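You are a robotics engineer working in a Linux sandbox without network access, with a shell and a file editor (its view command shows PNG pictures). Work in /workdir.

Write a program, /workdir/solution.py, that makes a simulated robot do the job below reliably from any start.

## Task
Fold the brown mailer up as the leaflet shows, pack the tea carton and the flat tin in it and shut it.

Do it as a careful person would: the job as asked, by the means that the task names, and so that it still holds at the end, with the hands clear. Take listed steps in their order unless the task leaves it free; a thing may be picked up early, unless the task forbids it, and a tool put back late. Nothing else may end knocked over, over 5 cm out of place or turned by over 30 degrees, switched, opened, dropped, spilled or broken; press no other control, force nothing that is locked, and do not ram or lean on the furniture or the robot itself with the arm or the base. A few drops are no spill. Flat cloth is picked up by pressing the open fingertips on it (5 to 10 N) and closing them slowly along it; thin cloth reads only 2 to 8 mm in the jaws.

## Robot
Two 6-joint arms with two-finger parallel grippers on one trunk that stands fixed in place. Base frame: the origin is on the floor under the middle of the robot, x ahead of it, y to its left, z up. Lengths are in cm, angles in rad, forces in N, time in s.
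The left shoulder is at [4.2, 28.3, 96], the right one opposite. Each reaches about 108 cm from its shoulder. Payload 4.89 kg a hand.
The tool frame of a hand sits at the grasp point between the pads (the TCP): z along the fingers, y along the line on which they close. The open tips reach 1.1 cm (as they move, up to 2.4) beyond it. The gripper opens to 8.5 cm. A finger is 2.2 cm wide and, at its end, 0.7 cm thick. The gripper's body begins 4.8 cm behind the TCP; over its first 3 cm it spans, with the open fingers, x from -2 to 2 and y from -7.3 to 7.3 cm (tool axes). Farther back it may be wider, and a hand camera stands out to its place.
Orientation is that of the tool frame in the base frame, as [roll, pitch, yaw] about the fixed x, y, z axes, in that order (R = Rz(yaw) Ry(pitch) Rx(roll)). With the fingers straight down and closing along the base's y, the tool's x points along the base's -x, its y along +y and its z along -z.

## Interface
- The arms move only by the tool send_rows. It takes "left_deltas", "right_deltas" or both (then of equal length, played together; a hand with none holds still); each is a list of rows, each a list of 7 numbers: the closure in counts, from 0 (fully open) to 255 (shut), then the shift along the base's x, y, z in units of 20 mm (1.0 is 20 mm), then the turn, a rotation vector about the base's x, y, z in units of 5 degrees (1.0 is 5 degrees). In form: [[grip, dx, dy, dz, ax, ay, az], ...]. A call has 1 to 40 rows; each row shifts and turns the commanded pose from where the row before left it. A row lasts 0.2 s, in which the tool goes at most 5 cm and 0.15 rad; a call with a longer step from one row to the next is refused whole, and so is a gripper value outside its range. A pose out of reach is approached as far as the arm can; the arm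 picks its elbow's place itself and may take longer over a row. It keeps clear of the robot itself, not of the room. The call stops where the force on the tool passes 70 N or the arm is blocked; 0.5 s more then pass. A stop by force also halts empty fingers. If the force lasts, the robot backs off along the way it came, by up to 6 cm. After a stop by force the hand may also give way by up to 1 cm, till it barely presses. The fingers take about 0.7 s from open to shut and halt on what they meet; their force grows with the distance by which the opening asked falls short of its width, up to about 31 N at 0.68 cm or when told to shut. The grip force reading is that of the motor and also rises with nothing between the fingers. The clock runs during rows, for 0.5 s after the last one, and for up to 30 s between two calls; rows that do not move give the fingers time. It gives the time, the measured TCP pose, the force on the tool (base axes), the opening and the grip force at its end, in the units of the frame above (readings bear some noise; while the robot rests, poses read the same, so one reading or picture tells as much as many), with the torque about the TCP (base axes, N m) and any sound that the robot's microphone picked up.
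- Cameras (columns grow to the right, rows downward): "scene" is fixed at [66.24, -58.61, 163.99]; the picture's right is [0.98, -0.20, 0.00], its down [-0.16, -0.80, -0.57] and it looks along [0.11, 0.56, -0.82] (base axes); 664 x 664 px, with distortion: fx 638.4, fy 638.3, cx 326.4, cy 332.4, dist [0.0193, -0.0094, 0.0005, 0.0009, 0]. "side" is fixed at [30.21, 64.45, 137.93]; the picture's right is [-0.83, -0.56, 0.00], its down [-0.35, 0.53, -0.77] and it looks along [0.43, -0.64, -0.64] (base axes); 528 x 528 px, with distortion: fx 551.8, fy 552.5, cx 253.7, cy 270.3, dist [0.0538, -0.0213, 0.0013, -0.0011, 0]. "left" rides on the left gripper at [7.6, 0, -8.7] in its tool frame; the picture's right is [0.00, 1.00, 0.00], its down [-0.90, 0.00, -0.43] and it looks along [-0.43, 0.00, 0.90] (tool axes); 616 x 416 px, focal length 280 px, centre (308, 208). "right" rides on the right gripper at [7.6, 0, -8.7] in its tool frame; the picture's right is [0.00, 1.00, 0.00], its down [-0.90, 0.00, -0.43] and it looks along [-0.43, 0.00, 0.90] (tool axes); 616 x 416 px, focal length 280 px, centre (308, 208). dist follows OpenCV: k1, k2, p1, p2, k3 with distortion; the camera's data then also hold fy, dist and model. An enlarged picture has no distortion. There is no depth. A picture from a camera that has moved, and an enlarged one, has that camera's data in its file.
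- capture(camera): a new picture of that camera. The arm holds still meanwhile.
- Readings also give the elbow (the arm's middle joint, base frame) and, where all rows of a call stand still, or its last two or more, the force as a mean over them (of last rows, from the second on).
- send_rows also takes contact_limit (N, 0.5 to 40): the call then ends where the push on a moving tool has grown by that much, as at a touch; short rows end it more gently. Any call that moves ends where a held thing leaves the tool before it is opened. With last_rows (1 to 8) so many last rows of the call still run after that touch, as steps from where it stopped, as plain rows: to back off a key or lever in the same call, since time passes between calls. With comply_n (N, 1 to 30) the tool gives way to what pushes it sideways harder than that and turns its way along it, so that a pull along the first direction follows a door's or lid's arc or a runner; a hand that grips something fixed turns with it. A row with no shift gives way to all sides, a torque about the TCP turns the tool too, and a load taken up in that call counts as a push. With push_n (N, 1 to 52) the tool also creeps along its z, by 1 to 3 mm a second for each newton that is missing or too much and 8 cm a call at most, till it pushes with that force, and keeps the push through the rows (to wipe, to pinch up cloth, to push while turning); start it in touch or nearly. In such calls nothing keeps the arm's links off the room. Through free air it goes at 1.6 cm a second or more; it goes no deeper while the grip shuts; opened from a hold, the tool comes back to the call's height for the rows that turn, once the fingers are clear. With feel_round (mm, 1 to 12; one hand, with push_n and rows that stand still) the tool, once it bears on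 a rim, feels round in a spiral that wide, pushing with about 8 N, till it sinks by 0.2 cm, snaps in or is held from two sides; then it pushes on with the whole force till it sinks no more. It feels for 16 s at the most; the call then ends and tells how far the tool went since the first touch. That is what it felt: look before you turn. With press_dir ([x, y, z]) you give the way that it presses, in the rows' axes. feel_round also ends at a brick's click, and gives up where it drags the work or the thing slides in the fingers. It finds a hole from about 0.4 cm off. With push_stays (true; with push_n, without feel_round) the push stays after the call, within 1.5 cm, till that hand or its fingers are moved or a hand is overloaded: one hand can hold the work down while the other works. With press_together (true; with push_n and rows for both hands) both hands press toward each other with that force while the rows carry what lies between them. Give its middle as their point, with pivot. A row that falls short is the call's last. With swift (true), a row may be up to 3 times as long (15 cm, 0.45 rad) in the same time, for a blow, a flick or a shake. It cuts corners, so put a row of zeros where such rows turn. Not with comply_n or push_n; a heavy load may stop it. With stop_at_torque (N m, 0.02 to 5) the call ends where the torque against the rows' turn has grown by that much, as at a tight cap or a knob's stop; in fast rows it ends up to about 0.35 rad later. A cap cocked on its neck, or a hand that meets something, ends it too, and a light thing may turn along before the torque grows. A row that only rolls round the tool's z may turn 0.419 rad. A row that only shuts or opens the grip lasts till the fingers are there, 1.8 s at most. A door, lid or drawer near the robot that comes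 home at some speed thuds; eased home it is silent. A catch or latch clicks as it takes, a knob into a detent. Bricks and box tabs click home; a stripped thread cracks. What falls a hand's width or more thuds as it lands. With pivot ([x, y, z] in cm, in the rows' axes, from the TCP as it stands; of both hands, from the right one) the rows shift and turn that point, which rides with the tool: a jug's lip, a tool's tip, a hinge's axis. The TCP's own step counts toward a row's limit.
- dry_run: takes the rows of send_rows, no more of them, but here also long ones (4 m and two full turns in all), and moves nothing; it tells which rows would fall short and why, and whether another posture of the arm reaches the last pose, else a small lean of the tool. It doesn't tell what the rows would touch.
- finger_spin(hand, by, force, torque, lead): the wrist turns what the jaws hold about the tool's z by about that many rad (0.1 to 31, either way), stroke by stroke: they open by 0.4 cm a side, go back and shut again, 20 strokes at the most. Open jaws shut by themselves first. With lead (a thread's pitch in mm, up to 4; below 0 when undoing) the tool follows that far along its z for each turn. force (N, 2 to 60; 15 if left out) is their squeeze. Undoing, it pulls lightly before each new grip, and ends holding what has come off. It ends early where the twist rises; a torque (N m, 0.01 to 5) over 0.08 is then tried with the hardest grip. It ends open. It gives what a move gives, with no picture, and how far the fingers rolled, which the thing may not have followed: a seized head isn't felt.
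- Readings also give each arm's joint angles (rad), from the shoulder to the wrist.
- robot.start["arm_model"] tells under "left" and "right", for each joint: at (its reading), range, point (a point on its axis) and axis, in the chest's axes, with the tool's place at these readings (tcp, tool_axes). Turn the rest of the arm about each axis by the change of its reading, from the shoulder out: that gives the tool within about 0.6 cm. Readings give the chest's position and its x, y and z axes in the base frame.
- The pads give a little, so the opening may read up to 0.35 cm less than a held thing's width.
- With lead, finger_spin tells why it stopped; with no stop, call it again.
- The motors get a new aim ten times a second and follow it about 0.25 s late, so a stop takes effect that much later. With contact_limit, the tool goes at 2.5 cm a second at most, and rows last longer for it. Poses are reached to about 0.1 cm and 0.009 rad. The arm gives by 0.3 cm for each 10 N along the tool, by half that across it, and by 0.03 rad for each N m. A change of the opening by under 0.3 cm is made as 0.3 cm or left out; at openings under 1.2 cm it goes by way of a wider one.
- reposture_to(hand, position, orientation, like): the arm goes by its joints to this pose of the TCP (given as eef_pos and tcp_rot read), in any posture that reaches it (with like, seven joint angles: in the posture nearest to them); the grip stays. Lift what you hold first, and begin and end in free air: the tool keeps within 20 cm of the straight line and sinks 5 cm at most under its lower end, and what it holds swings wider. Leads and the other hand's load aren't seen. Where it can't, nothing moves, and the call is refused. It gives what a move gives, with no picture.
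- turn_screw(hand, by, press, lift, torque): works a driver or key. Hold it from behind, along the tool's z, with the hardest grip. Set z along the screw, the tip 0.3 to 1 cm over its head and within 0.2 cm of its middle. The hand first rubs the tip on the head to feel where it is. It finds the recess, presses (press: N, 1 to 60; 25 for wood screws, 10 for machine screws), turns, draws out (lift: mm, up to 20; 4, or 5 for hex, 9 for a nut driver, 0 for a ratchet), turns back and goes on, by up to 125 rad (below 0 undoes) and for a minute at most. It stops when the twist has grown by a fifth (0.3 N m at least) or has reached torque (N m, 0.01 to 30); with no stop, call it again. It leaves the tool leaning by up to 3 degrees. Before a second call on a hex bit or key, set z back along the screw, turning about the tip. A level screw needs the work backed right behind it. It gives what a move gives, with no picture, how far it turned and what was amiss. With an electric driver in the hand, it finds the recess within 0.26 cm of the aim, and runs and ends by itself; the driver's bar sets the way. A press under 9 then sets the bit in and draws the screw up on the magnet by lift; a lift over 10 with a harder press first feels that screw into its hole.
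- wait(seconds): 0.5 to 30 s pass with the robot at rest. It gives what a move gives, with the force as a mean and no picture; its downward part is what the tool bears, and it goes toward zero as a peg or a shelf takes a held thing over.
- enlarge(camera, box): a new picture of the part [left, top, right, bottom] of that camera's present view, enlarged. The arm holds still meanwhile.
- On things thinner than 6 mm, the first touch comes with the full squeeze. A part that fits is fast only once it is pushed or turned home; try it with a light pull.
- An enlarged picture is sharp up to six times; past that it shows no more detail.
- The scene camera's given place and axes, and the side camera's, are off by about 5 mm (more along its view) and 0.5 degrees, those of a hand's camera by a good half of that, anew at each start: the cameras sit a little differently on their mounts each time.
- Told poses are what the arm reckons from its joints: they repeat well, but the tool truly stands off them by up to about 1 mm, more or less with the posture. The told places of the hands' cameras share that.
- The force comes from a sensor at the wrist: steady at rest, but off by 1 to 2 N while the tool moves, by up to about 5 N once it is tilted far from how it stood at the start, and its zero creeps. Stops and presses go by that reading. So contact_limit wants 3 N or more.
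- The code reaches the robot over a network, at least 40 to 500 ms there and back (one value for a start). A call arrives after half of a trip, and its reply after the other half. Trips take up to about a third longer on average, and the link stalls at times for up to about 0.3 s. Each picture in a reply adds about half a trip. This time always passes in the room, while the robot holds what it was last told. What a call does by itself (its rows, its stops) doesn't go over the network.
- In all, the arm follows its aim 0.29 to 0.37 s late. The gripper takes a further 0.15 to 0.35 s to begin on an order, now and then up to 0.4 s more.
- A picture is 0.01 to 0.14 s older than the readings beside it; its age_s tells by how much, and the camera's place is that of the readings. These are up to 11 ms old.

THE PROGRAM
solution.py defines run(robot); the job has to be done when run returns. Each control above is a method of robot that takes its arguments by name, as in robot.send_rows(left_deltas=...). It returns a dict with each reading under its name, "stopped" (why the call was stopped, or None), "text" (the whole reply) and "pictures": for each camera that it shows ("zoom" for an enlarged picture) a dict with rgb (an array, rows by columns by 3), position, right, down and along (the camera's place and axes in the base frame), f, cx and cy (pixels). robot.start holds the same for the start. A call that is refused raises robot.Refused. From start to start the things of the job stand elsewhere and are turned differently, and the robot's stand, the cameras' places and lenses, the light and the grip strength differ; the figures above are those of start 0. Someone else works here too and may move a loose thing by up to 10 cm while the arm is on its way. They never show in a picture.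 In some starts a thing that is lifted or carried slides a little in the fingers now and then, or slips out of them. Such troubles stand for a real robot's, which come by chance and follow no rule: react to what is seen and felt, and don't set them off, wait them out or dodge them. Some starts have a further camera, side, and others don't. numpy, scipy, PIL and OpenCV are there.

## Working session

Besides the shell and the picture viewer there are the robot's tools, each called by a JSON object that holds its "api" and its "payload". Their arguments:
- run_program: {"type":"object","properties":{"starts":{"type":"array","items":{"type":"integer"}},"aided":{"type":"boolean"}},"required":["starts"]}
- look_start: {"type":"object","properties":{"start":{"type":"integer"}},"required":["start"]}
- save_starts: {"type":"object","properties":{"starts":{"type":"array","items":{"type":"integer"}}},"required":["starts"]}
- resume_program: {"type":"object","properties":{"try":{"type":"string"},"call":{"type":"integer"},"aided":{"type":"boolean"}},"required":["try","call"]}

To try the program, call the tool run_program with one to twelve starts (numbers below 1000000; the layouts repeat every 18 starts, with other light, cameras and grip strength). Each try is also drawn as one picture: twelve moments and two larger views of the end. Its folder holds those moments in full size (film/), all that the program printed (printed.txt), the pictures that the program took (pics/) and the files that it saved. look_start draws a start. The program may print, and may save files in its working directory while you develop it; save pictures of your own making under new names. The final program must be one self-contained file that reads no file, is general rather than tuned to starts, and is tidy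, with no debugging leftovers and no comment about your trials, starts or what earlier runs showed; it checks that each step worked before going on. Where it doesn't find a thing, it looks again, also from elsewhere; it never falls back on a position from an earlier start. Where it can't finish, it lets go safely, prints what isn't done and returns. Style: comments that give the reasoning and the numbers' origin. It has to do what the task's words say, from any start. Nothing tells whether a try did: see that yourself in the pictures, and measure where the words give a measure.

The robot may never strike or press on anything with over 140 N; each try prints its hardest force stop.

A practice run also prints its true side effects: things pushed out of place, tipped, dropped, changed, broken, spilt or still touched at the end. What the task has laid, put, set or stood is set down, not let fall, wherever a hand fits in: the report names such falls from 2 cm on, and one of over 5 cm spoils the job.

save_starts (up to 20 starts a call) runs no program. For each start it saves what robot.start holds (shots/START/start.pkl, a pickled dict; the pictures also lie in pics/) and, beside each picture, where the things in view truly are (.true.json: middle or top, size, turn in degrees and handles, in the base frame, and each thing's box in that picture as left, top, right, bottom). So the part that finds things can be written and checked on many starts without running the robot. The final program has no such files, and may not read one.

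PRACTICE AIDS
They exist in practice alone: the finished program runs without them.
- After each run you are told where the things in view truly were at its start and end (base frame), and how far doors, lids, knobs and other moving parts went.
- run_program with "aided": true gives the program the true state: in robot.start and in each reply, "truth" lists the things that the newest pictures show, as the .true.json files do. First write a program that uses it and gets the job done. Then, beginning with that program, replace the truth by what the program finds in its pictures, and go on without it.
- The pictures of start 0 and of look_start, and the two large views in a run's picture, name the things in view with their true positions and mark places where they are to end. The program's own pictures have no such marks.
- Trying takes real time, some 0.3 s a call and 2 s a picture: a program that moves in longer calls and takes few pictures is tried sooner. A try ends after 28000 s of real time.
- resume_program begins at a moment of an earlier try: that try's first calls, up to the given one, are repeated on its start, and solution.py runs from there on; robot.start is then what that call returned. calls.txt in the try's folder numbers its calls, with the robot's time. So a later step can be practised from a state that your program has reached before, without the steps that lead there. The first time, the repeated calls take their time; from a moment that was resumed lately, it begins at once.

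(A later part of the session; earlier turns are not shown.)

{"api": "run_program", "payload": {"starts": [0,20,27,8,32,31], "aided": true}}

```text
start 0: the program ran to its end; ended at 256 s after 99 calls; force stops 1, the hardest at 70 N; side effects: mailer right inner is still touched; mailer left front ear is still touched; picture: runs/020_start0/film.png
truly, at the start (base frame, cm): brown mailer middle [70.8, -8.4, 74.1], turned -118.0 degrees; tea carton middle [76.5, 32.1, 75.0], turned 114.0 degrees; brown mailer inside top [71.2, -8.6, 74.3], turned -118.0 degrees; flat tin middle [72.8, -36.4, 74.9], turned -150.0 degrees; brown mailer right inner wall middle [61.9, -25.4, 74.1], turned to 0.0 degrees (shut 90.0, open 0.0); brown mailer right wall top middle [63.5, -22.4, 74.1], turned to 0.0 degrees (shut 90.0, open 0.0); brown mailer right outer wall middle [65.1, -19.3, 74.1], turned to -0.0 degrees (shut 90.0, open 0.0); brown mailer right front ear middle [58.0, -14.4, 74.1], turned to -0.0 degrees (shut 90.0, open 0.0); brown mailer left front ear middle [68.4, 5.5, 74.1], turned to -0.0 degrees (shut 90.0, open 0.0); brown mailer right back ear middle [73.2, -22.3, 74.1], turned to 0.0 degrees (shut 90.0, open 0.0); brown mailer left inner wall middle [79.7, 8.6, 74.1], turned to 0.0 degrees (shut 90.0, open 0.0); brown mailer left wall top middle [78.1, 5.5, 74.1], turned to 0.0 degrees (shut 90.0, open 0.0); brown mailer left outer wall middle [76.5, 2.4, 74.1], turned to -0.0 degrees (shut 90.0, open 0.0); brown mailer front wall middle [63.1, -4.4, 74.1], turned to 0.0 degrees (shut 90.0, open 0.0); brown mailer right lid wing middle [81.4, -25.5, 74.1], turned to 0.0 degrees (shut 90.0, open 0.0); brown mailer back wall middle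 [78.5, -12.4, 74.1], turned to -0.0 degrees (shut 90.0, open 0.0)
truly, at the end (base frame, cm): brown mailer middle [65.8, -0.2, 74.2], turned -85.0 degrees; tea carton middle [76.5, 32.1, 75.0], turned 114.0 degrees; brown mailer inside top [66.2, -0.1, 74.3], turned -85.0 degrees; flat tin middle [72.8, -36.4, 74.9], turned -150.0 degrees; brown mailer right wall top middle [67.2, -15.8, 74.2], turned to -0.2 degrees (shut 90.0, open 0.0); brown mailer right inner wall middle [67.6, -19.2, 74.1], turned to 0.3 degrees (shut 90.0, open 0.0); brown mailer right outer wall middle [66.9, -12.4, 74.2], turned to -0.1 degrees (shut 90.0, open 0.0); brown mailer left front ear middle [57.5, 10.0, 76.9], turned to -29.5 degrees (shut 90.0, open 0.0); brown mailer right back ear middle [70.0, -8.7, 77.4], turned to 86.2 degrees (shut 90.0, open 0.0); brown mailer right front ear middle [59.2, -11.5, 76.8], turned to -40.1 degrees (shut 90.0, open 0.0); brown mailer left wall top middle [64.3, 15.5, 74.2], turned to -0.4 degrees (shut 90.0, open 0.0); brown mailer left outer wall middle [64.6, 12.0, 74.2], turned to 0.4 degrees (shut 90.0, open 0.0); brown mailer left inner wall middle [64.0, 18.9, 74.2], turned to 0.4 degrees (shut 90.0, open 0.0); brown mailer left back ear middle [68.4, 8.5, 77.4], turned to 98.7 degrees (shut 90.0, open 0.0); brown mailer right lid wing middle [73.5, -9.8, 85.8], turned to 0.0 degrees (shut 90.0, open 0.0); brown mailer front wall middle [59.7, -0.7, 77.2], turned to 80.0 degrees (shut 90.0, open 0.0)
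truly, parts that move: brown mailer right inner wall turns from 90 (shut) to 0 (open) degrees: 0 at the start, 0 to 0.4 on the way, 0.3 at the end; brown mailer right wall top turns from 90 (shut) to 0 (open) degrees: 0 at the start, -0.4 to 0 on the way, -0.2 at the end; brown mailer right outer wall turns from 90 (shut) to 0 (open) degrees: -0 at the start, -0.4 to 1.5 on the way, -0.1 at the end; brown mailer right front ear turns from 90 (shut) to 0 (open) degrees: -0 at the start, -81.4 to -0 on the way, -40.1 at the end; brown mailer left front ear turns from 90 (shut) to 0 (open) degrees: -0 at the start, -51 to -0 on the way, -29.5 at the end; brown mailer right back ear turns from 90 (shut) to 0 (open) degrees: 0 at the start, -55.6 to 150.3 on the way, 86.2 at the end; brown mailer left inner wall turns from 90 (shut) to 0 (open) degrees: 0 at the start, 0 to 1.5 on the way, 0.4 at the end; brown mailer left wall top turns from 90 (shut) to 0 (open) degrees: 0 at the start, -0.4 to 0.8 on the way, -0.4 at the end

start 20: the program ran to its end; ended at 647 s after 283 calls; force stops 0; side effects: none; picture: runs/020_start20/film.png
truly, at the start (base frame, cm): brown mailer middle [38.3, -9.6, 74.1], turned -130.0 degrees; tea carton middle [42.1, 27.8, 75.0], turned 133.0 degrees; brown mailer inside top [38.6, -9.8, 74.3], turned -130.0 degrees; flat tin middle [36.6, -34.6, 74.9], turned -169.0 degrees; brown mailer tuck flap middle [57.8, -25.9, 74.1], turned to -0.0 degrees (shut 90.0, open 0.0); brown mailer right lid wing middle [44.9, -28.5, 74.1], turned to 0.0 degrees (shut 90.0, open 0.0); brown mailer left inner wall middle [50.6, 5.1, 74.1], turned to 0.0 degrees (shut 90.0, open 0.0); brown mailer lid middle [51.5, -20.6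, 74.1], turned to -0.0 degrees (shut 90.0, open 0.0); brown mailer left wall top middle [48.4, 2.5, 74.1], turned to 0.0 degrees (shut 90.0, open 0.0); brown mailer left outer wall middle [46.2, -0.2, 74.1], turned to -0.0 degrees (shut 90.0, open 0.0); brown mailer right back ear middle [37.7, -23.6, 74.1], turned to 0.0 degrees (shut 90.0, open 0.0); brown mailer left front ear middle [38.9, 4.5, 74.1], turned to -0.0 degrees (shut 90.0, open 0.0); brown mailer left back ear middle [52.0, -6.5, 74.1], turned to 0.0 degrees (shut 90.0, open 0.0); brown mailer back wall middle [45.0, -15.2, 74.1], turned to -0.0 degrees (shut 90.0, open 0.0); brown mailer left lid wing middle [58.1, -12.8, 74.1], turned to 0.0 degrees (shut 90.0, open 0.0); mailer leaflet middle [79.3, -3.9, 87.3], turned -93.0 degrees
truly, at the end (base frame, cm): brown mailer middle [48.5, -4.6, 74.1], turned -91.0 degrees; tea carton middle [48.7, -4.0, 75.3], turned 91.0 degrees; brown mailer inside top [48.9, -4.6, 74.3], turned -91.0 degrees; flat tin middle [49.1, -4.5, 77.2], turned -180.0 degrees; brown mailer right wall top middle [48.4, -13.4, 80.4], turned to 90.5 degrees (shut 90.0, open 0.0); brown mailer right outer wall middle [48.4, -13.7, 77.3], turned to 89.6 degrees (shut 90.0, open 0.0); brown mailer right back ear middle [51.4, -13.4, 77.1], turned to 89.5 degrees (shut 90.0, open 0.0); brown mailer right lid wing middle [48.5, -12.6, 77.9], turned to 89.3 degrees (shut 90.0, open 0.0); brown mailer right inner wall middle [48.4, -13.0, 77.3], turned to 88.9 degrees (shut 90.0, open 0.0); brown mailer right front ear middle [45.2, -13.4, 77.2], turned to 89.5 degrees (shut 90.0, open 0.0); brown mailer left wall top middle [48.6, 9.1, 78.9], turned to 29.5 degrees (shut 90.0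, open 0.0); brown mailer left inner wall middle [48.6, 6.4, 80.6], turned to 78.3 degrees (shut 90.0, open 0.0); brown mailer lid middle [48.5, -4.6, 80.2], turned to 91.2 degrees (shut 90.0, open 0.0); green t-shirt middle [61.7, 55.2, 77.7], its own corners (two of the hem, then the upper outer ends) [[60.7, 46.9, 74.2], [58.9, 55.9, 74.2], [71.8, 56.9, 74.1], [54.2, 49.5, 74.1]], the middle of its top edge [68.6, 64.0, 74.7], 17% lying open; brown mailer left outer wall middle [48.6, 6.7, 76.4], turned to 44.0 degrees (shut 90.0, open 0.0); brown mailer back wall middle [54.0, -4.7, 77.3], turned to 91.2 degrees (shut 90.0, open 0.0)
truly, parts that move: brown mailer tuck flap turns from 90 (shut) to 0 (open) degrees: -0 at the start, -0 to 107.1 on the way, 88.3 at the end; brown mailer right lid wing turns from 90 (shut) to 0 (open) degrees: 0 at the start, 0 to 156.9 on the way, 89.3 at the end; brown mailer left inner wall turns from 90 (shut) to 0 (open) degrees: 0 at the start, 0 to 137.7 on the way, 78.3 at the end; brown mailer lid turns from 90 (shut) to 0 (open) degrees: -0 at the start, -3.5 to 91.3 on the way, 91.2 at the end; brown mailer left wall top turns from 90 (shut) to 0 (open) degrees: 0 at the start, -0.4 to 59.2 on the way, 29.5 at the end; brown mailer left outer wall turns from 90 (shut) to 0 (open) degrees: -0 at the start, -0 to 90.5 on the way, 44 at the end; brown mailer right back ear turns from 90 (shut) to 0 (open) degrees: 0 at the start, -32.7 to 148.4 on the way, 89.5 at the end; brown mailer left front ear turns from 90 (shut) to 0 (open) degrees: -0 at the start, -49.1 to 148.8 on the way, 85.3 at the end

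start 27: the program ran to its end; ended at 211 s after 77 calls; force stops 1, the hardest at 70 N; side effects: mailer right inner is still touched; picture: runs/020_start27/film.png
truly, at the start (base frame, cm): brown mailer middle [34.8, -1.6, 74.1], turned -58.0 degrees; tea carton middle [34.4, 35.1, 75.0], turned -79.0 degrees; brown mailer inside top [35.1, -1.4, 74.3], turned -58.0 degrees; flat tin middle [37.5, -28.0, 74.9], turned 96.0 degrees; brown mailer right inner wall middle [44.8, -17.9, 74.1], turned to 0.0 degrees (shut 90.0, open 0.0); brown mailer left lid wing middle [44.0, 16.2, 74.1], turned to 0.0 degrees (shut 90.0, open 0.0); brown mailer right wall top middle [43.0, -15.0, 74.1], turned to 0.0 degrees (shut 90.0, open 0.0); brown mailer tuck flap middle [56.4, 11.7, 74.1], turned to -0.0 degrees (shut 90.0, open 0.0); brown mailer lid middle [49.4, 7.4, 74.1], turned to -0.0 degrees (shut 90.0, open 0.0); brown mailer left back ear middle [36.2, 12.4, 74.1], turned to 0.0 degrees (shut 90.0, open 0.0); brown mailer right outer wall middle [41.2, -12.1, 74.1], turned to -0.0 degrees (shut 90.0, open 0.0); brown mailer right back ear middle [47.9, -6.7, 74.1], turned to 0.0 degrees (shut 90.0, open 0.0); mailer leaflet middle [74.2, 9.0, 87.3], turned -87.0 degrees; brown mailer right lid wing middle [54.9, -1.3, 74.1], turned to 0.0 degrees (shut 90.0, open 0.0); brown mailer back wall middle [42.2, 3.0, 74.1], turned to -0.0 degrees (shut 90.0, open 0.0); brown mailer right front ear middle [33.4, -15.7, 74.1], turned to -0.0 degrees (shut 90.0, open 0.0)
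truly, at the end (base frame, cm): brown mailer middle [45.9, 2.4, 74.2], turned -96.0 degrees; tea carton middle [34.4, 35.1, 75.0], turned -79.0 degrees; brown mailer inside top [46.3, 2.3, 74.3], turned -96.0 degrees; flat tin middle [37.5, -28.0, 74.9], turned 96.0 degrees; brown mailer right wall top middle [44.2, -13.3, 74.1], turned to -0.0 degrees (shut 90.0, open 0.0); brown mailer right inner wall middle [43.9, -16.7, 74.1], turned to 0.0 degrees (shut 90.0, open 0.0); brown mailer right outer wall middle [44.6, -9.8, 74.1], turned to 0.2 degrees (shut 90.0, open 0.0); brown mailer left front ear middle [39.5, 13.8, 76.9], turned to -37.3 degrees (shut 90.0, open 0.0); brown mailer right back ear middle [51.5, -9.3, 77.1], turned to -25.6 degrees (shut 90.0, open 0.0); brown mailer right front ear middle [37.7, -7.9, 76.9], turned to -23.0 degrees (shut 90.0, open 0.0); brown mailer front wall middle [39.8, 3.0, 77.2], turned to 79.2 degrees (shut 90.0, open 0.0); brown mailer right lid wing middle [51.0, -8.5, 85.8], turned to 0.1 degrees (shut 90.0, open 0.0); brown mailer left outer wall middle [47.2, 14.5, 74.2], turned to -0.3 degrees (shut 90.0, open 0.0); brown mailer left wall top middle [47.5, 18.0, 74.2], turned to -0.5 degrees (shut 90.0, open 0.0); brown mailer left inner wall middle [47.9, 21.4, 74.2], turned to 0.4 degrees (shut 90.0, open 0.0); brown mailer left back ear middle [50.1, 10.9, 77.4], turned to 85.9 degrees (shut 90.0, open 0.0)
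truly, parts that move: brown mailer right inner wall turns from 90 (shut) to 0 (open) degrees: 0 at the start, 0 to 0.5 on the way, 0 at the end; brown mailer left lid wing turns from 90 (shut) to 0 (open) degrees: 0 at the start, 0 to 0.1 on the way, 0.1 at the end; brown mailer right wall top turns from 90 (shut) to 0 (open) degrees: 0 at the start, -0.5 to 0 on the way, -0 at the end; brown mailer tuck flap turns from 90 (shut) to 0 (open) degrees: -0 at the start, -0 to 0.8 on the way, 0.8 at the end; brown mailer lid turns from 90 (shut) to 0 (open) degrees: -0 at the start, -4.8 to 1.4 on the way, 1.4 at the end; brown mailer left back ear turns from 90 (shut) to 0 (open) degrees: 0 at the start, -51.5 to 148.9 on the way, 85.9 at the end; brown mailer right outer wall turns from 90 (shut) to 0 (open) degrees: -0 at the start, -0 to 2.4 on the way, 0.2 at the end; brown mailer right back ear turns from 90 (shut) to 0 (open) degrees: 0 at the start, -51.5 to 0.1 on the way, -25.6 at the end

start 8: the program ran to its end; ended at 634 s after 285 calls; force stops 0; side effects: none; picture: runs/020_start8/film.png
truly, at the start (base frame, cm): brown mailer middle [59.3, -0.6, 74.1], turned -69.0 degrees; tea carton middle [58.1, 31.5, 75.0], turned -64.0 degrees; brown mailer inside top [59.7, -0.5, 74.3], turned -69.0 degrees; flat tin middle [62.0, -36.5, 74.9], turned 155.0 degrees; brown mailer right front ear middle [55.4, -14.2, 74.1], turned to -0.0 degrees (shut 90.0, open 0.0); brown mailer left inner wall middle [52.3, 17.2, 74.1], turned to 0.0 degrees (shut 90.0, open 0.0); brown mailer left wall top middle [53.5, 14.0, 74.1], turned to 0.0 degrees (shut 90.0, open 0.0); brown mailer left outer wall middle [54.8, 10.8, 74.1], turned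 to -0.0 degrees (shut 90.0, open 0.0); brown mailer left back ear middle [63.2, 12.9, 74.1], turned to 0.0 degrees (shut 90.0, open 0.0); brown mailer right wall top middle [65.0, -15.3, 74.1], turned to 0.0 degrees (shut 90.0, open 0.0); brown mailer right outer wall middle [63.8, -12.0, 74.1], turned to -0.0 degrees (shut 90.0, open 0.0); brown mailer left front ear middle [47.2, 6.7, 74.1], turned to -0.0 degrees (shut 90.0, open 0.0); brown mailer right inner wall middle [66.3, -18.4, 74.1], turned to 0.0 degrees (shut 90.0, open 0.0); brown mailer front wall middle [51.2, -3.8, 74.1], turned to 0.0 degrees (shut 90.0, open 0.0); brown mailer left lid wing middle [71.6, 15.3, 74.1], turned to 0.0 degrees (shut 90.0, open 0.0); brown mailer back wall middle [67.4, 2.6, 74.1], turned to -0.0 degrees (shut 90.0, open 0.0)
truly, at the end (base frame, cm): brown mailer middle [56.0, -2.4, 74.1], turned -99.0 degrees; tea carton middle [56.5, -1.9, 75.3], turned -98.0 degrees; brown mailer inside top [56.4, -2.4, 74.3], turned -99.0 degrees; flat tin middle [56.5, -2.5, 77.2], turned 169.0 degrees; brown mailer right lid wing middle [56.1, -12.7, 84.2], turned to 19.0 degrees (shut 90.0, open 0.0); brown mailer right wall top middle [53.7, -15.9, 78.9], turned to 28.5 degrees (shut 90.0, open 0.0); brown mailer right inner wall middle [54.2, -13.0, 80.0], turned to 92.6 degrees (shut 90.0, open 0.0); brown mailer right outer wall middle [54.1, -13.6, 76.4], turned to 44.7 degrees (shut 90.0, open 0.0); brown mailer right back ear middle [57.7, -11.7, 77.3], turned to 85.6 degrees (shut 90.0, open 0.0); brown mailer left lid wing middle [57.9, 5.3, 83.2], turned to 92.2 degrees (shut 90.0, open 0.0); brown mailer right front ear middle [51.4, -10.7, 77.2], turned to 85.3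 degrees (shut 90.0, open 0.0); brown mailer left wall top middle [57.4, 6.3, 80.5], turned to 87.7 degrees (shut 90.0, open 0.0); brown mailer lid middle [58.4, -2.8, 84.6], turned to 41.7 degrees (shut 90.0, open 0.0); brown mailer left outer wall middle [57.4, 6.6, 77.3], turned to 89.5 degrees (shut 90.0, open 0.0); brown mailer tuck flap middle [52.4, -1.8, 88.1], turned to 65.6 degrees (shut 90.0, open 0.0); brown mailer left front ear middle [49.8, 8.5, 77.1], turned to -67.3 degrees (shut 90.0, open 0.0)
truly, parts that move: brown mailer right front ear turns from 90 (shut) to 0 (open) degrees: -0 at the start, -45 to 146.4 on the way, 85.3 at the end; brown mailer left inner wall turns from 90 (shut) to 0 (open) degrees: 0 at the start, 0 to 110.1 on the way, 91.6 at the end; brown mailer left wall top turns from 90 (shut) to 0 (open) degrees: 0 at the start, -0.4 to 89.7 on the way, 87.7 at the end; brown mailer left outer wall turns from 90 (shut) to 0 (open) degrees: -0 at the start, -0.3 to 90 on the way, 89.5 at the end; brown mailer left back ear turns from 90 (shut) to 0 (open) degrees: 0 at the start, -51.9 to 151.5 on the way, 89.5 at the end; brown mailer right wall top turns from 90 (shut) to 0 (open) degrees: 0 at the start, -0.5 to 58.9 on the way, 28.5 at the end; brown mailer right outer wall turns from 90 (shut) to 0 (open) degrees: -0 at the start, -0 to 90.5 on the way, 44.7 at the end; brown mailer left front ear turns from 90 (shut) to 0 (open) degrees: -0 at the start, -70.1 to -0 on the way, -67.3 at the end

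start 32: the program ran to its end; ended at 686 s after 285 calls; force stops 0; side effects: none; picture: runs/020_start32/film.png
truly, at the start (base frame, cm): brown mailer middle [60.4, -0.7, 74.1], turned -125.0 degrees; tea carton middle [62.2, 36.9, 75.0], turned -163.0 degrees; brown mailer inside top [60.8, -1.0, 74.3], turned -125.0 degrees; flat tin middle [63.2, -33.3, 74.9], turned 107.0 degrees; brown mailer left inner wall middle [71.5, 14.9, 74.1], turned to 0.0 degrees (shut 90.0, open 0.0); brown mailer left wall top middle [69.5, 12.1, 74.1], turned to 0.0 degrees (shut 90.0, open 0.0); brown mailer left front ear middle [59.9, 13.4, 74.1], turned to -0.0 degrees (shut 90.0, open 0.0); green t-shirt middle [81.7, 60.3, 77.7], its own corners (two of the hem, then the upper outer ends) [[80.7, 51.9, 74.2], [78.9, 61.0, 74.2], [91.8, 61.9, 74.1], [74.2, 54.5, 74.1]], the middle of its top edge [88.6, 69.1, 74.7], 17% lying open; brown mailer left outer wall middle [67.5, 9.3, 74.1], turned to -0.0 degrees (shut 90.0, open 0.0); brown mailer right lid wing middle [68.7, -19.1, 74.1], turned to 0.0 degrees (shut 90.0, open 0.0); brown mailer right back ear middle [61.0, -14.8, 74.1], turned to 0.0 degrees (shut 90.0, open 0.0); brown mailer right inner wall middle [49.4, -16.4, 74.1], turned to 0.0 degrees (shut 90.0, open 0.0); brown mailer right wall top middle [51.4, -13.6, 74.1], turned to 0.0 degrees (shut 90.0, open 0.0); brown mailer left back ear middle [73.9, 3.5, 74.1], turned to 0.0 degrees (shut 90.0, open 0.0); brown mailer right outer wall middle [53.4, -10.8, 74.1], turned to -0.0 degrees (shut 90.0, open 0.0); brown mailer lid middle [74.5, -10.7, 74.1], turned to -0.0 degrees (shut 90.0, open 0.0)
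truly, at the end (base frame, cm): brown mailer middle [53.9, 0.1, 74.1], turned -90.0 degrees; tea carton middle [63.2, 41.8, 75.0], turned -165.0 degrees; brown mailer inside top [54.3, 0.1, 74.3], turned -90.0 degrees; flat tin middle [54.6, 0.3, 75.2], turned 1.0 degrees; brown mailer left wall top middle [53.9, 8.9, 80.5], turned to 89.9 degrees (shut 90.0, open 0.0); brown mailer right wall top middle [53.9, -8.6, 80.5], turned to 88.4 degrees (shut 90.0, open 0.0); brown mailer left outer wall middle [53.9, 9.2, 77.3], turned to 89.6 degrees (shut 90.0, open 0.0); brown mailer left back ear middle [56.9, 8.9, 77.1], turned to 89.5 degrees (shut 90.0, open 0.0); brown mailer right outer wall middle [53.9, -9.0, 77.3], turned to 89.6 degrees (shut 90.0, open 0.0); brown mailer right back ear middle [57.0, -8.6, 77.1], turned to 89.5 degrees (shut 90.0, open 0.0); brown mailer left inner wall middle [53.9, 8.5, 77.4], turned to 89.4 degrees (shut 90.0, open 0.0); brown mailer left lid wing middle [54.0, 8.0, 77.9], turned to 93.1 degrees (shut 90.0, open 0.0); brown mailer right lid wing middle [54.0, -7.8, 77.9], turned to 89.5 degrees (shut 90.0, open 0.0); brown mailer right inner wall middle [53.9, -8.3, 77.4], turned to 91.0 degrees (shut 90.0, open 0.0); brown mailer left front ear middle [50.7, 8.9, 77.2], turned to 89.5 degrees (shut 90.0, open 0.0); brown mailer right front ear middle [50.8, -8.6, 77.2], turned to 89.5 degrees (shut 90.0, open 0.0)
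truly, parts that move: brown mailer left inner wall turns from 90 (shut) to 0 (open) degrees: 0 at the start, 0 to 99.3 on the way, 89.4 at the end; brown mailer left wall top turns from 90 (shut) to 0 (open) degrees: 0 at the start, -0.4 to 99.2 on the way, 89.9 at the end; brown mailer left front ear turns from 90 (shut) to 0 (open) degrees: -0 at the start, -33.8 to 151.7 on the way, 89.5 at the end; brown mailer left outer wall turns from 90 (shut) to 0 (open) degrees: -0 at the start, -0 to 90.4 on the way, 89.6 at the end; brown mailer right lid wing turns from 90 (shut) to 0 (open) degrees: 0 at the start, 0 to 156.5 on the way, 89.5 at the end; brown mailer right back ear turns from 90 (shut) to 0 (open) degrees: 0 at the start, -51.2 to 149.2 on the way, 89.5 at the end; brown mailer right inner wall turns from 90 (shut) to 0 (open) degrees: 0 at the start, 0 to 109.7 on the way, 91 at the end; brown mailer right wall top turns from 90 (shut) to 0 (open) degrees: 0 at the start, -0.5 to 99.1 on the way, 88.4 at the end

start 31: the program ran to its end; ended at 596 s after 289 calls; force stops 0; side effects: none; picture: runs/020_start31/film.png
truly, at the start (base frame, cm): brown mailer middle [37.8, -13.1, 74.1], turned -113.0 degrees; tea carton middle [37.0, 27.4, 75.0], turned -23.0 degrees; brown mailer inside top [38.1, -13.2, 74.3], turned -113.0 degrees; flat tin middle [43.2, -38.3, 74.9], turned 48.0 degrees; brown mailer left inner wall middle [45.2, 4.6, 74.1], turned to 0.0 degrees (shut 90.0, open 0.0); brown mailer left wall top middle [43.9, 1.4, 74.1], turned to 0.0 degrees (shut 90.0, open 0.0); brown mailer left back ear middle [50.0, -6.1, 74.1], turned to 0.0 degrees (shut 90.0, open 0.0); brown mailer left outer wall middle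 [42.5, -1.8, 74.1], turned to -0.0 degrees (shut 90.0, open 0.0); mailer leaflet middle [80.3, -4.9, 87.3], turned -94.0 degrees; brown mailer left lid wing middle [57.7, -10.3, 74.1], turned to 0.0 degrees (shut 90.0, open 0.0); brown mailer right lid wing middle [49.7, -29.3, 74.1], turned to 0.0 degrees (shut 90.0, open 0.0); brown mailer left front ear middle [34.2, 0.6, 74.1], turned to -0.0 degrees (shut 90.0, open 0.0); brown mailer tuck flap middle [61.2, -23.0, 74.1], turned to -0.0 degrees (shut 90.0, open 0.0); brown mailer back wall middle [45.8, -16.5, 74.1], turned to -0.0 degrees (shut 90.0, open 0.0); brown mailer right back ear middle [41.3, -26.7, 74.1], turned to 0.0 degrees (shut 90.0, open 0.0); brown mailer lid middle [53.7, -19.8, 74.1], turned to -0.0 degrees (shut 90.0, open 0.0)
truly, at the end (base frame, cm): brown mailer middle [45.5, -0.8, 74.1], turned -109.0 degrees; tea carton middle [37.0, 27.4, 75.0], turned -23.0 degrees; brown mailer inside top [45.8, -0.9, 74.3], turned -109.0 degrees; flat tin middle [46.0, -0.6, 75.2], turned -17.0 degrees; brown mailer right lid wing middle [47.3, -12.2, 85.9], turned to 1.4 degrees (shut 90.0, open 0.0); brown mailer right wall top middle [42.7, -9.1, 80.5], turned to 87.5 degrees (shut 90.0, open 0.0); brown mailer tuck flap middle [50.4, -2.5, 94.0], turned to -0.3 degrees (shut 90.0, open 0.0); brown mailer right back ear middle [45.6, -10.1, 77.2], turned to 89.5 degrees (shut 90.0, open 0.0); brown mailer right outer wall middle [42.5, -9.4, 77.3], turned to 89.6 degrees (shut 90.0, open 0.0); brown mailer right inner wall middle [42.8, -8.7, 77.4], turned to 91.9 degrees (shut 90.0, open 0.0); brown mailer lid middle [50.6, -2.5, 85.8], turned to 1.3 degrees (shut 90.0, open 0.0); brown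 mailer left lid wing middle [53.9, 7.2, 85.9], turned to 0.4 degrees (shut 90.0, open 0.0); brown mailer right front ear middle [39.7, -8.1, 77.2], turned to 89.5 degrees (shut 90.0, open 0.0); brown mailer left inner wall middle [49.1, 10.0, 80.8], turned to 71.1 degrees (shut 90.0, open 0.0); brown mailer left wall top middle [49.9, 12.3, 78.7], turned to 31.9 degrees (shut 90.0, open 0.0); brown mailer back wall middle [50.7, -2.6, 77.3], turned to 90.0 degrees (shut 90.0, open 0.0)
truly, parts that move: brown mailer left inner wall turns from 90 (shut) to 0 (open) degrees: 0 at the start, 0 to 122.5 on the way, 71.1 at the end; brown mailer left wall top turns from 90 (shut) to 0 (open) degrees: 0 at the start, -0.5 to 58.3 on the way, 31.9 at the end; brown mailer left back ear turns from 90 (shut) to 0 (open) degrees: 0 at the start, -34.8 to 149.9 on the way, 85.7 at the end; brown mailer left outer wall turns from 90 (shut) to 0 (open) degrees: -0 at the start, -0 to 90.4 on the way, 41.2 at the end; brown mailer left lid wing turns from 90 (shut) to 0 (open) degrees: 0 at the start, 0 to 0.4 on the way, 0.4 at the end; brown mailer right lid wing turns from 90 (shut) to 0 (open) degrees: 0 at the start, 0 to 2.1 on the way, 1.4 at the end; brown mailer left front ear turns from 90 (shut) to 0 (open) degrees: -0 at the start, -59.7 to 172 on the way, 85.9 at the end; brown mailer tuck flap turns from 90 (shut) to 0 (open) degrees: -0 at the start, -0.3 to 0.9 on the way, -0.3 at the end
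```

```bash
cd /workdir/runs; for r in 020_start0 020_start27; do echo == $r; cut -c1-175 $r/log.txt; done
```

```text
== 020_start0
22 LOOK: tip(-8.5 8.8 27.8) w0.00 F(-0.2 0.6 -1.6) H0 box(0.0 0.0 0.0 0.0) 
38 pry z=-0.10 k=0.46: tip(-9.2 3.0 0.4) w5.12 F(-7.5 1.1 2.3) H20 box(0.1 0.0 -0.3 0.0) 
46 top: tip(-4.8 3.0 11.7) w5.08 F(-5.9 0.6 2.3) H20 box(1.3 0.0 0.0 38.0) BW=38 FW=7
49 set: tip(-10.3 3.0 5.2) w4.95 F(0.1 0.0 -0.5) H19 box(0.4 0.0 0.0 15.0) BW=15
60 pinch: tip(5.2 2.2 15.2) w0.26 F(-1.1 -0.8 1.4) H19 box(5.5 0.1 -0.2 87.0) BW=87 FW=4
77 down: tip(-5.5 2.2 4.1) w0.33 F(-0.3 0.2 2.0) H1 box(0.2 0.1 0.0 0.0) BW=46
94 free: tip(-8.2 2.2 9.8) w3.00 F(-0.1 0.7 -1.8) H28 box(0.1 0.0 0.0 0.0) BW=43 FW=63
98 LOOK: tip(-0.2 16.1 27.6) w0.00 F(0.0 0.4 -2.0) H29 box(0.0 0.0 0.0 0.0) BW=43 FW=63
111 top 160: tip(-1.8 2.8 3.0) w0.00 F(-4.3 1.9 20.3) H27 box(0.2 0.0 -0.5 0.0) BW=43 FW=149 LFE=-28 RFE=-28
125 set: tip(-8.8 2.8 14.4) w0.00 F(0.0 -0.3 -0.3) H28 box(0.2 0.0 -0.2 0.0) BW=43 FW=92 LFE=-26 RFE=-26
130 LOOK: tip(-8.7 8.7 27.8) w0.00 F(0.1 0.1 -1.8) H29 box(0.0 0.0 0.0 0.0) BW=43 FW=92 LFE=-26 RFE=-26
142 hook: tip(25.1 3.8 12.9) w0.00 F(-1.4 1.6 0.0) H27 box(0.0 0.0 0.2 0.0) BW=43 FW=92 LFE=-26
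158 top 162: tip(1.9 -0.0 2.6) w0.00 F(1.8 -0.1 22.6) H26 box(0.0 0.0 0.0 0.0) BW=150 LFE=-26 LBE=-33 RBE=-33
173 set: tip(12.9 20.0 19.2) w0.00 F(-0.3 0.0 0.6) H27 box(0.0 0.0 0.2 0.0) BW=93 FW=78 LFE=-26 LBE=-28 RBE=-28
178 LOOK: tip(-0.2 16.1 27.7) w0.00 F(-1.1 0.8 0.4) H27 box(0.0 0.0 0.0 0.0) BW=93 FW=78 LFE=-26 LBE=-28 RBE=-28
188 ear: tip(2.7 6.1 1.2) w0.00 F(-2.1 1.5 -0.3) H27 box(0.0 0.0 -0.4 0.0) BW=92 FW=78 LFE=-26 LBE=-28 RFE=-26 RBE=150
197 set: tip(3.5 19.9 13.5) w0.00 F(-1.3 0.5 -0.5) H27 box(0.0 0.0 -0.4 0.0) BW=88 LFE=-26 LBE=-28 RBE=86
206 ear: tip(-2.7 6.2 1.6) w0.00 F(-0.7 0.8 -0.3) H25 box(1.1 -0.4 2.9 0.0) BW=88 FW=80 LFE=-26 LBE=-28 RFE=-44 RBE=86
214 set: tip(-3.6 20.0 13.6) w0.00 F(-0.3 0.7 0.0) H25 box(1.1 -0.3 3.0 0.0) BW=88 FW=80 LFE=-26 LBE=-28 RFE=-44
219 LOOK: tip(-10.0 8.5 27.9) w0.00 F(-0.6 1.1 -0.4) H25 box(0.0 0.0 0.0 0.0) BW=88 FW=80 LFE=-26 LBE=-28 RBE=86
   STOP stopped in row 3 (left hand): the held thing left the tool; the commanded pose is now the measured one
238 ear: tip(2.7 6.1 1.1) w0.00 F(-1.3 1.9 -3.0) H27 box(-0.9 -0.4 3.0 0.0) BW=85 LFE=-26 LBE=171 RFE=-40 RBE=86
253 set: tip(8.4 17.7 13.5) w0.00 F(0.4 0.9 -2.8) H27 box(-0.9 -0.4 3.0 0.0) BW=84 FW=80 LBE=99 RFE=-40 RBE=86
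   STOP stopped in row 10 (left hand): the force on the tool passed its limit at 70 N (the readings are from after the stop); the commanded pose is now the measured one
Traceback (most recent call last):
  File "solution.py", line 958, in run
    try: j.run()
         ~~~~~^^
  File "solution.py", line 859, in run
    self.fold_ears(True)
    ~~~~~~~~~~~~~~^^^^^^
  File "solution.py", line 611, in fold_ears
    self.fold_ear(-1, last)
    ~~~~~~~~~~~~~^^^^^^^^^^
  File "solution.py", line 595, in fold_ear
    self.move([start.moved(0, 9, 12), start.moved(0, 4, 3), start], speed=4)
    ~~~~~~~~~^^^^^^^^^^^^^^^^^^^^^^^^^^^^^^^^^^^^^^^^^^^^^^^^^^^^^^^^^^^^^^^
  File "solution.py", line 338, in move
    return self.arms.follow(paths, **options)
           ~~~~~~~~~~~~~~~~^^^^^^^^^^^^^^^^^^
  File "solution.py", line 170, in follow
    raise Trouble(why)
<run_path>.Trouble: stopped in row 10 (left hand): the force on the tool passed its limit at 70 N (the readings are from after the stop); the commanded pose is now the measure

== 020_start27
24 LOOK: tip(-8.5 8.8 27.7) w0.00 F(0.5 1.1 0.4) H0 box(0.0 0.0 0.0 0.0) 
39 pry z=0.02 k=0.36: tip(-9.2 3.0 0.4) w5.11 F(-9.0 0.6 3.4) H23 box(0.0 0.0 0.0 0.0) 
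48 top: tip(-4.8 3.0 11.8) w5.09 F(-7.2 0.7 3.9) H25 box(1.2 0.0 -0.3 38.0) BW=38 FW=8 LOW=2 ROW=2
51 set: tip(-10.2 3.0 5.3) w4.97 F(0.5 -0.0 0.3) H25 box(0.2 0.0 -0.0 15.0) BW=15 LOW=2 ROW=2
63 pinch: tip(5.2 2.9 15.0) w0.29 F(-0.7 0.2 0.5) H25 box(5.4 0.1 -0.2 87.0) BW=87 FW=3
80 down: tip(-5.5 3.0 4.0) w0.29 F(0.4 0.1 1.4) H0 box(0.0 0.1 -0.2 0.0) BW=47
99 free: tip(-8.1 3.0 9.6) w3.00 F(-0.3 -0.3 -0.4) H35 box(0.1 0.1 -0.4 0.0) BW=46 FW=64
103 LOOK: tip(-0.0 15.9 27.6) w0.00 F(0.7 0.6 0.4) H35 box(0.0 0.0 0.0 0.0) BW=46 FW=64
118 top 158: tip(-1.8 2.8 3.0) w0.00 F(-5.2 3.0 22.0) H34 box(0.0 0.0 -0.2 0.0) BW=46 FW=150 LFE=-30 RFE=-30
131 set: tip(-8.7 2.8 14.4) w0.00 F(0.2 -0.5 -0.4) H35 box(0.0 0.0 -0.2 0.0) BW=46 FW=93 LFE=-30 RFE=-30
137 LOOK: tip(-8.3 8.7 27.8) w0.00 F(0.1 0.5 -0.8) H35 box(0.0 0.0 0.0 0.0) BW=46 FW=93 LFE=-30 RFE=-30
151 hook: tip(24.7 3.9 13.3) w0.00 F(0.5 0.5 -0.4) H35 box(0.0 0.0 0.0 0.0) BW=46 FW=93 RFE=-30
167 top 160: tip(2.2 0.0 2.5) w0.00 F(2.6 2.3 23.9) H34 box(0.0 0.0 -0.2 0.0) BW=149 FW=93 LBE=-27 RFE=-30 RBE=-27
182 set: tip(13.0 20.1 19.2) w0.00 F(0.4 -0.5 -0.6) H35 box(0.0 0.0 0.0 0.0) BW=92 FW=81 LBE=-26 RFE=-30 RBE=-26
188 LOOK: tip(0.0 16.2 27.7) w0.00 F(0.2 0.8 -0.7) H35 box(0.0 0.0 0.0 0.0) BW=92 FW=81 LBE=-26 RFE=-30 RBE=-26
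199 ear: tip(2.8 6.2 1.2) w0.00 F(0.0 2.6 -0.5) H35 box(0.0 0.0 -0.2 0.0) BW=88 LFE=-30 LBE=149 RFE=-30 RBE=-26
208 set: tip(3.6 19.9 13.4) w0.00 F(0.9 1.5 -0.7) H34 box(0.0 0.0 -0.2 0.0) BW=86 LBE=86 RFE=-30 RBE=-26
   STOP stopped in row 9 (left hand): the force on the tool passed its limit at 70 N (the readings are from after the stop); the commanded pose is now the measured one
   MOVED brown mailer (array([43.9,  2.9, 74.2]), 207.7, np.float64(16.820585602172116)) [45.9  2.4 74.2] 211.0 [18. 16.]
Traceback (most recent call last):
  File "solution.py", line 958, in run
    try: j.run()
         ~~~~~^^
  File "solution.py", line 857, in run
    self.fold_ears(False)
    ~~~~~~~~~~~~~~^^^^^^^
  File "solution.py", line 611, in fold_ears
    self.fold_ear(-1, last)
    ~~~~~~~~~~~~~^^^^^^^^^^
  File "solution.py", line 595, in fold_ear
    self.move([start.moved(0, 9, 12), start.moved(0, 4, 3), start], speed=4)
    ~~~~~~~~~^^^^^^^^^^^^^^^^^^^^^^^^^^^^^^^^^^^^^^^^^^^^^^^^^^^^^^^^^^^^^^^
  File "solution.py", line 338, in move
    return self.arms.follow(paths, **options)
           ~~~~~~~~~~~~~~~~^^^^^^^^^^^^^^^^^^
  File "solution.py", line 170, in follow
    raise Trouble(why)
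<run_path>.Trouble: stopped in row 9 (left hand): the force on the tool passed its limit at 70 N (the readings are from after the stop); the commanded pose is now the measured
```

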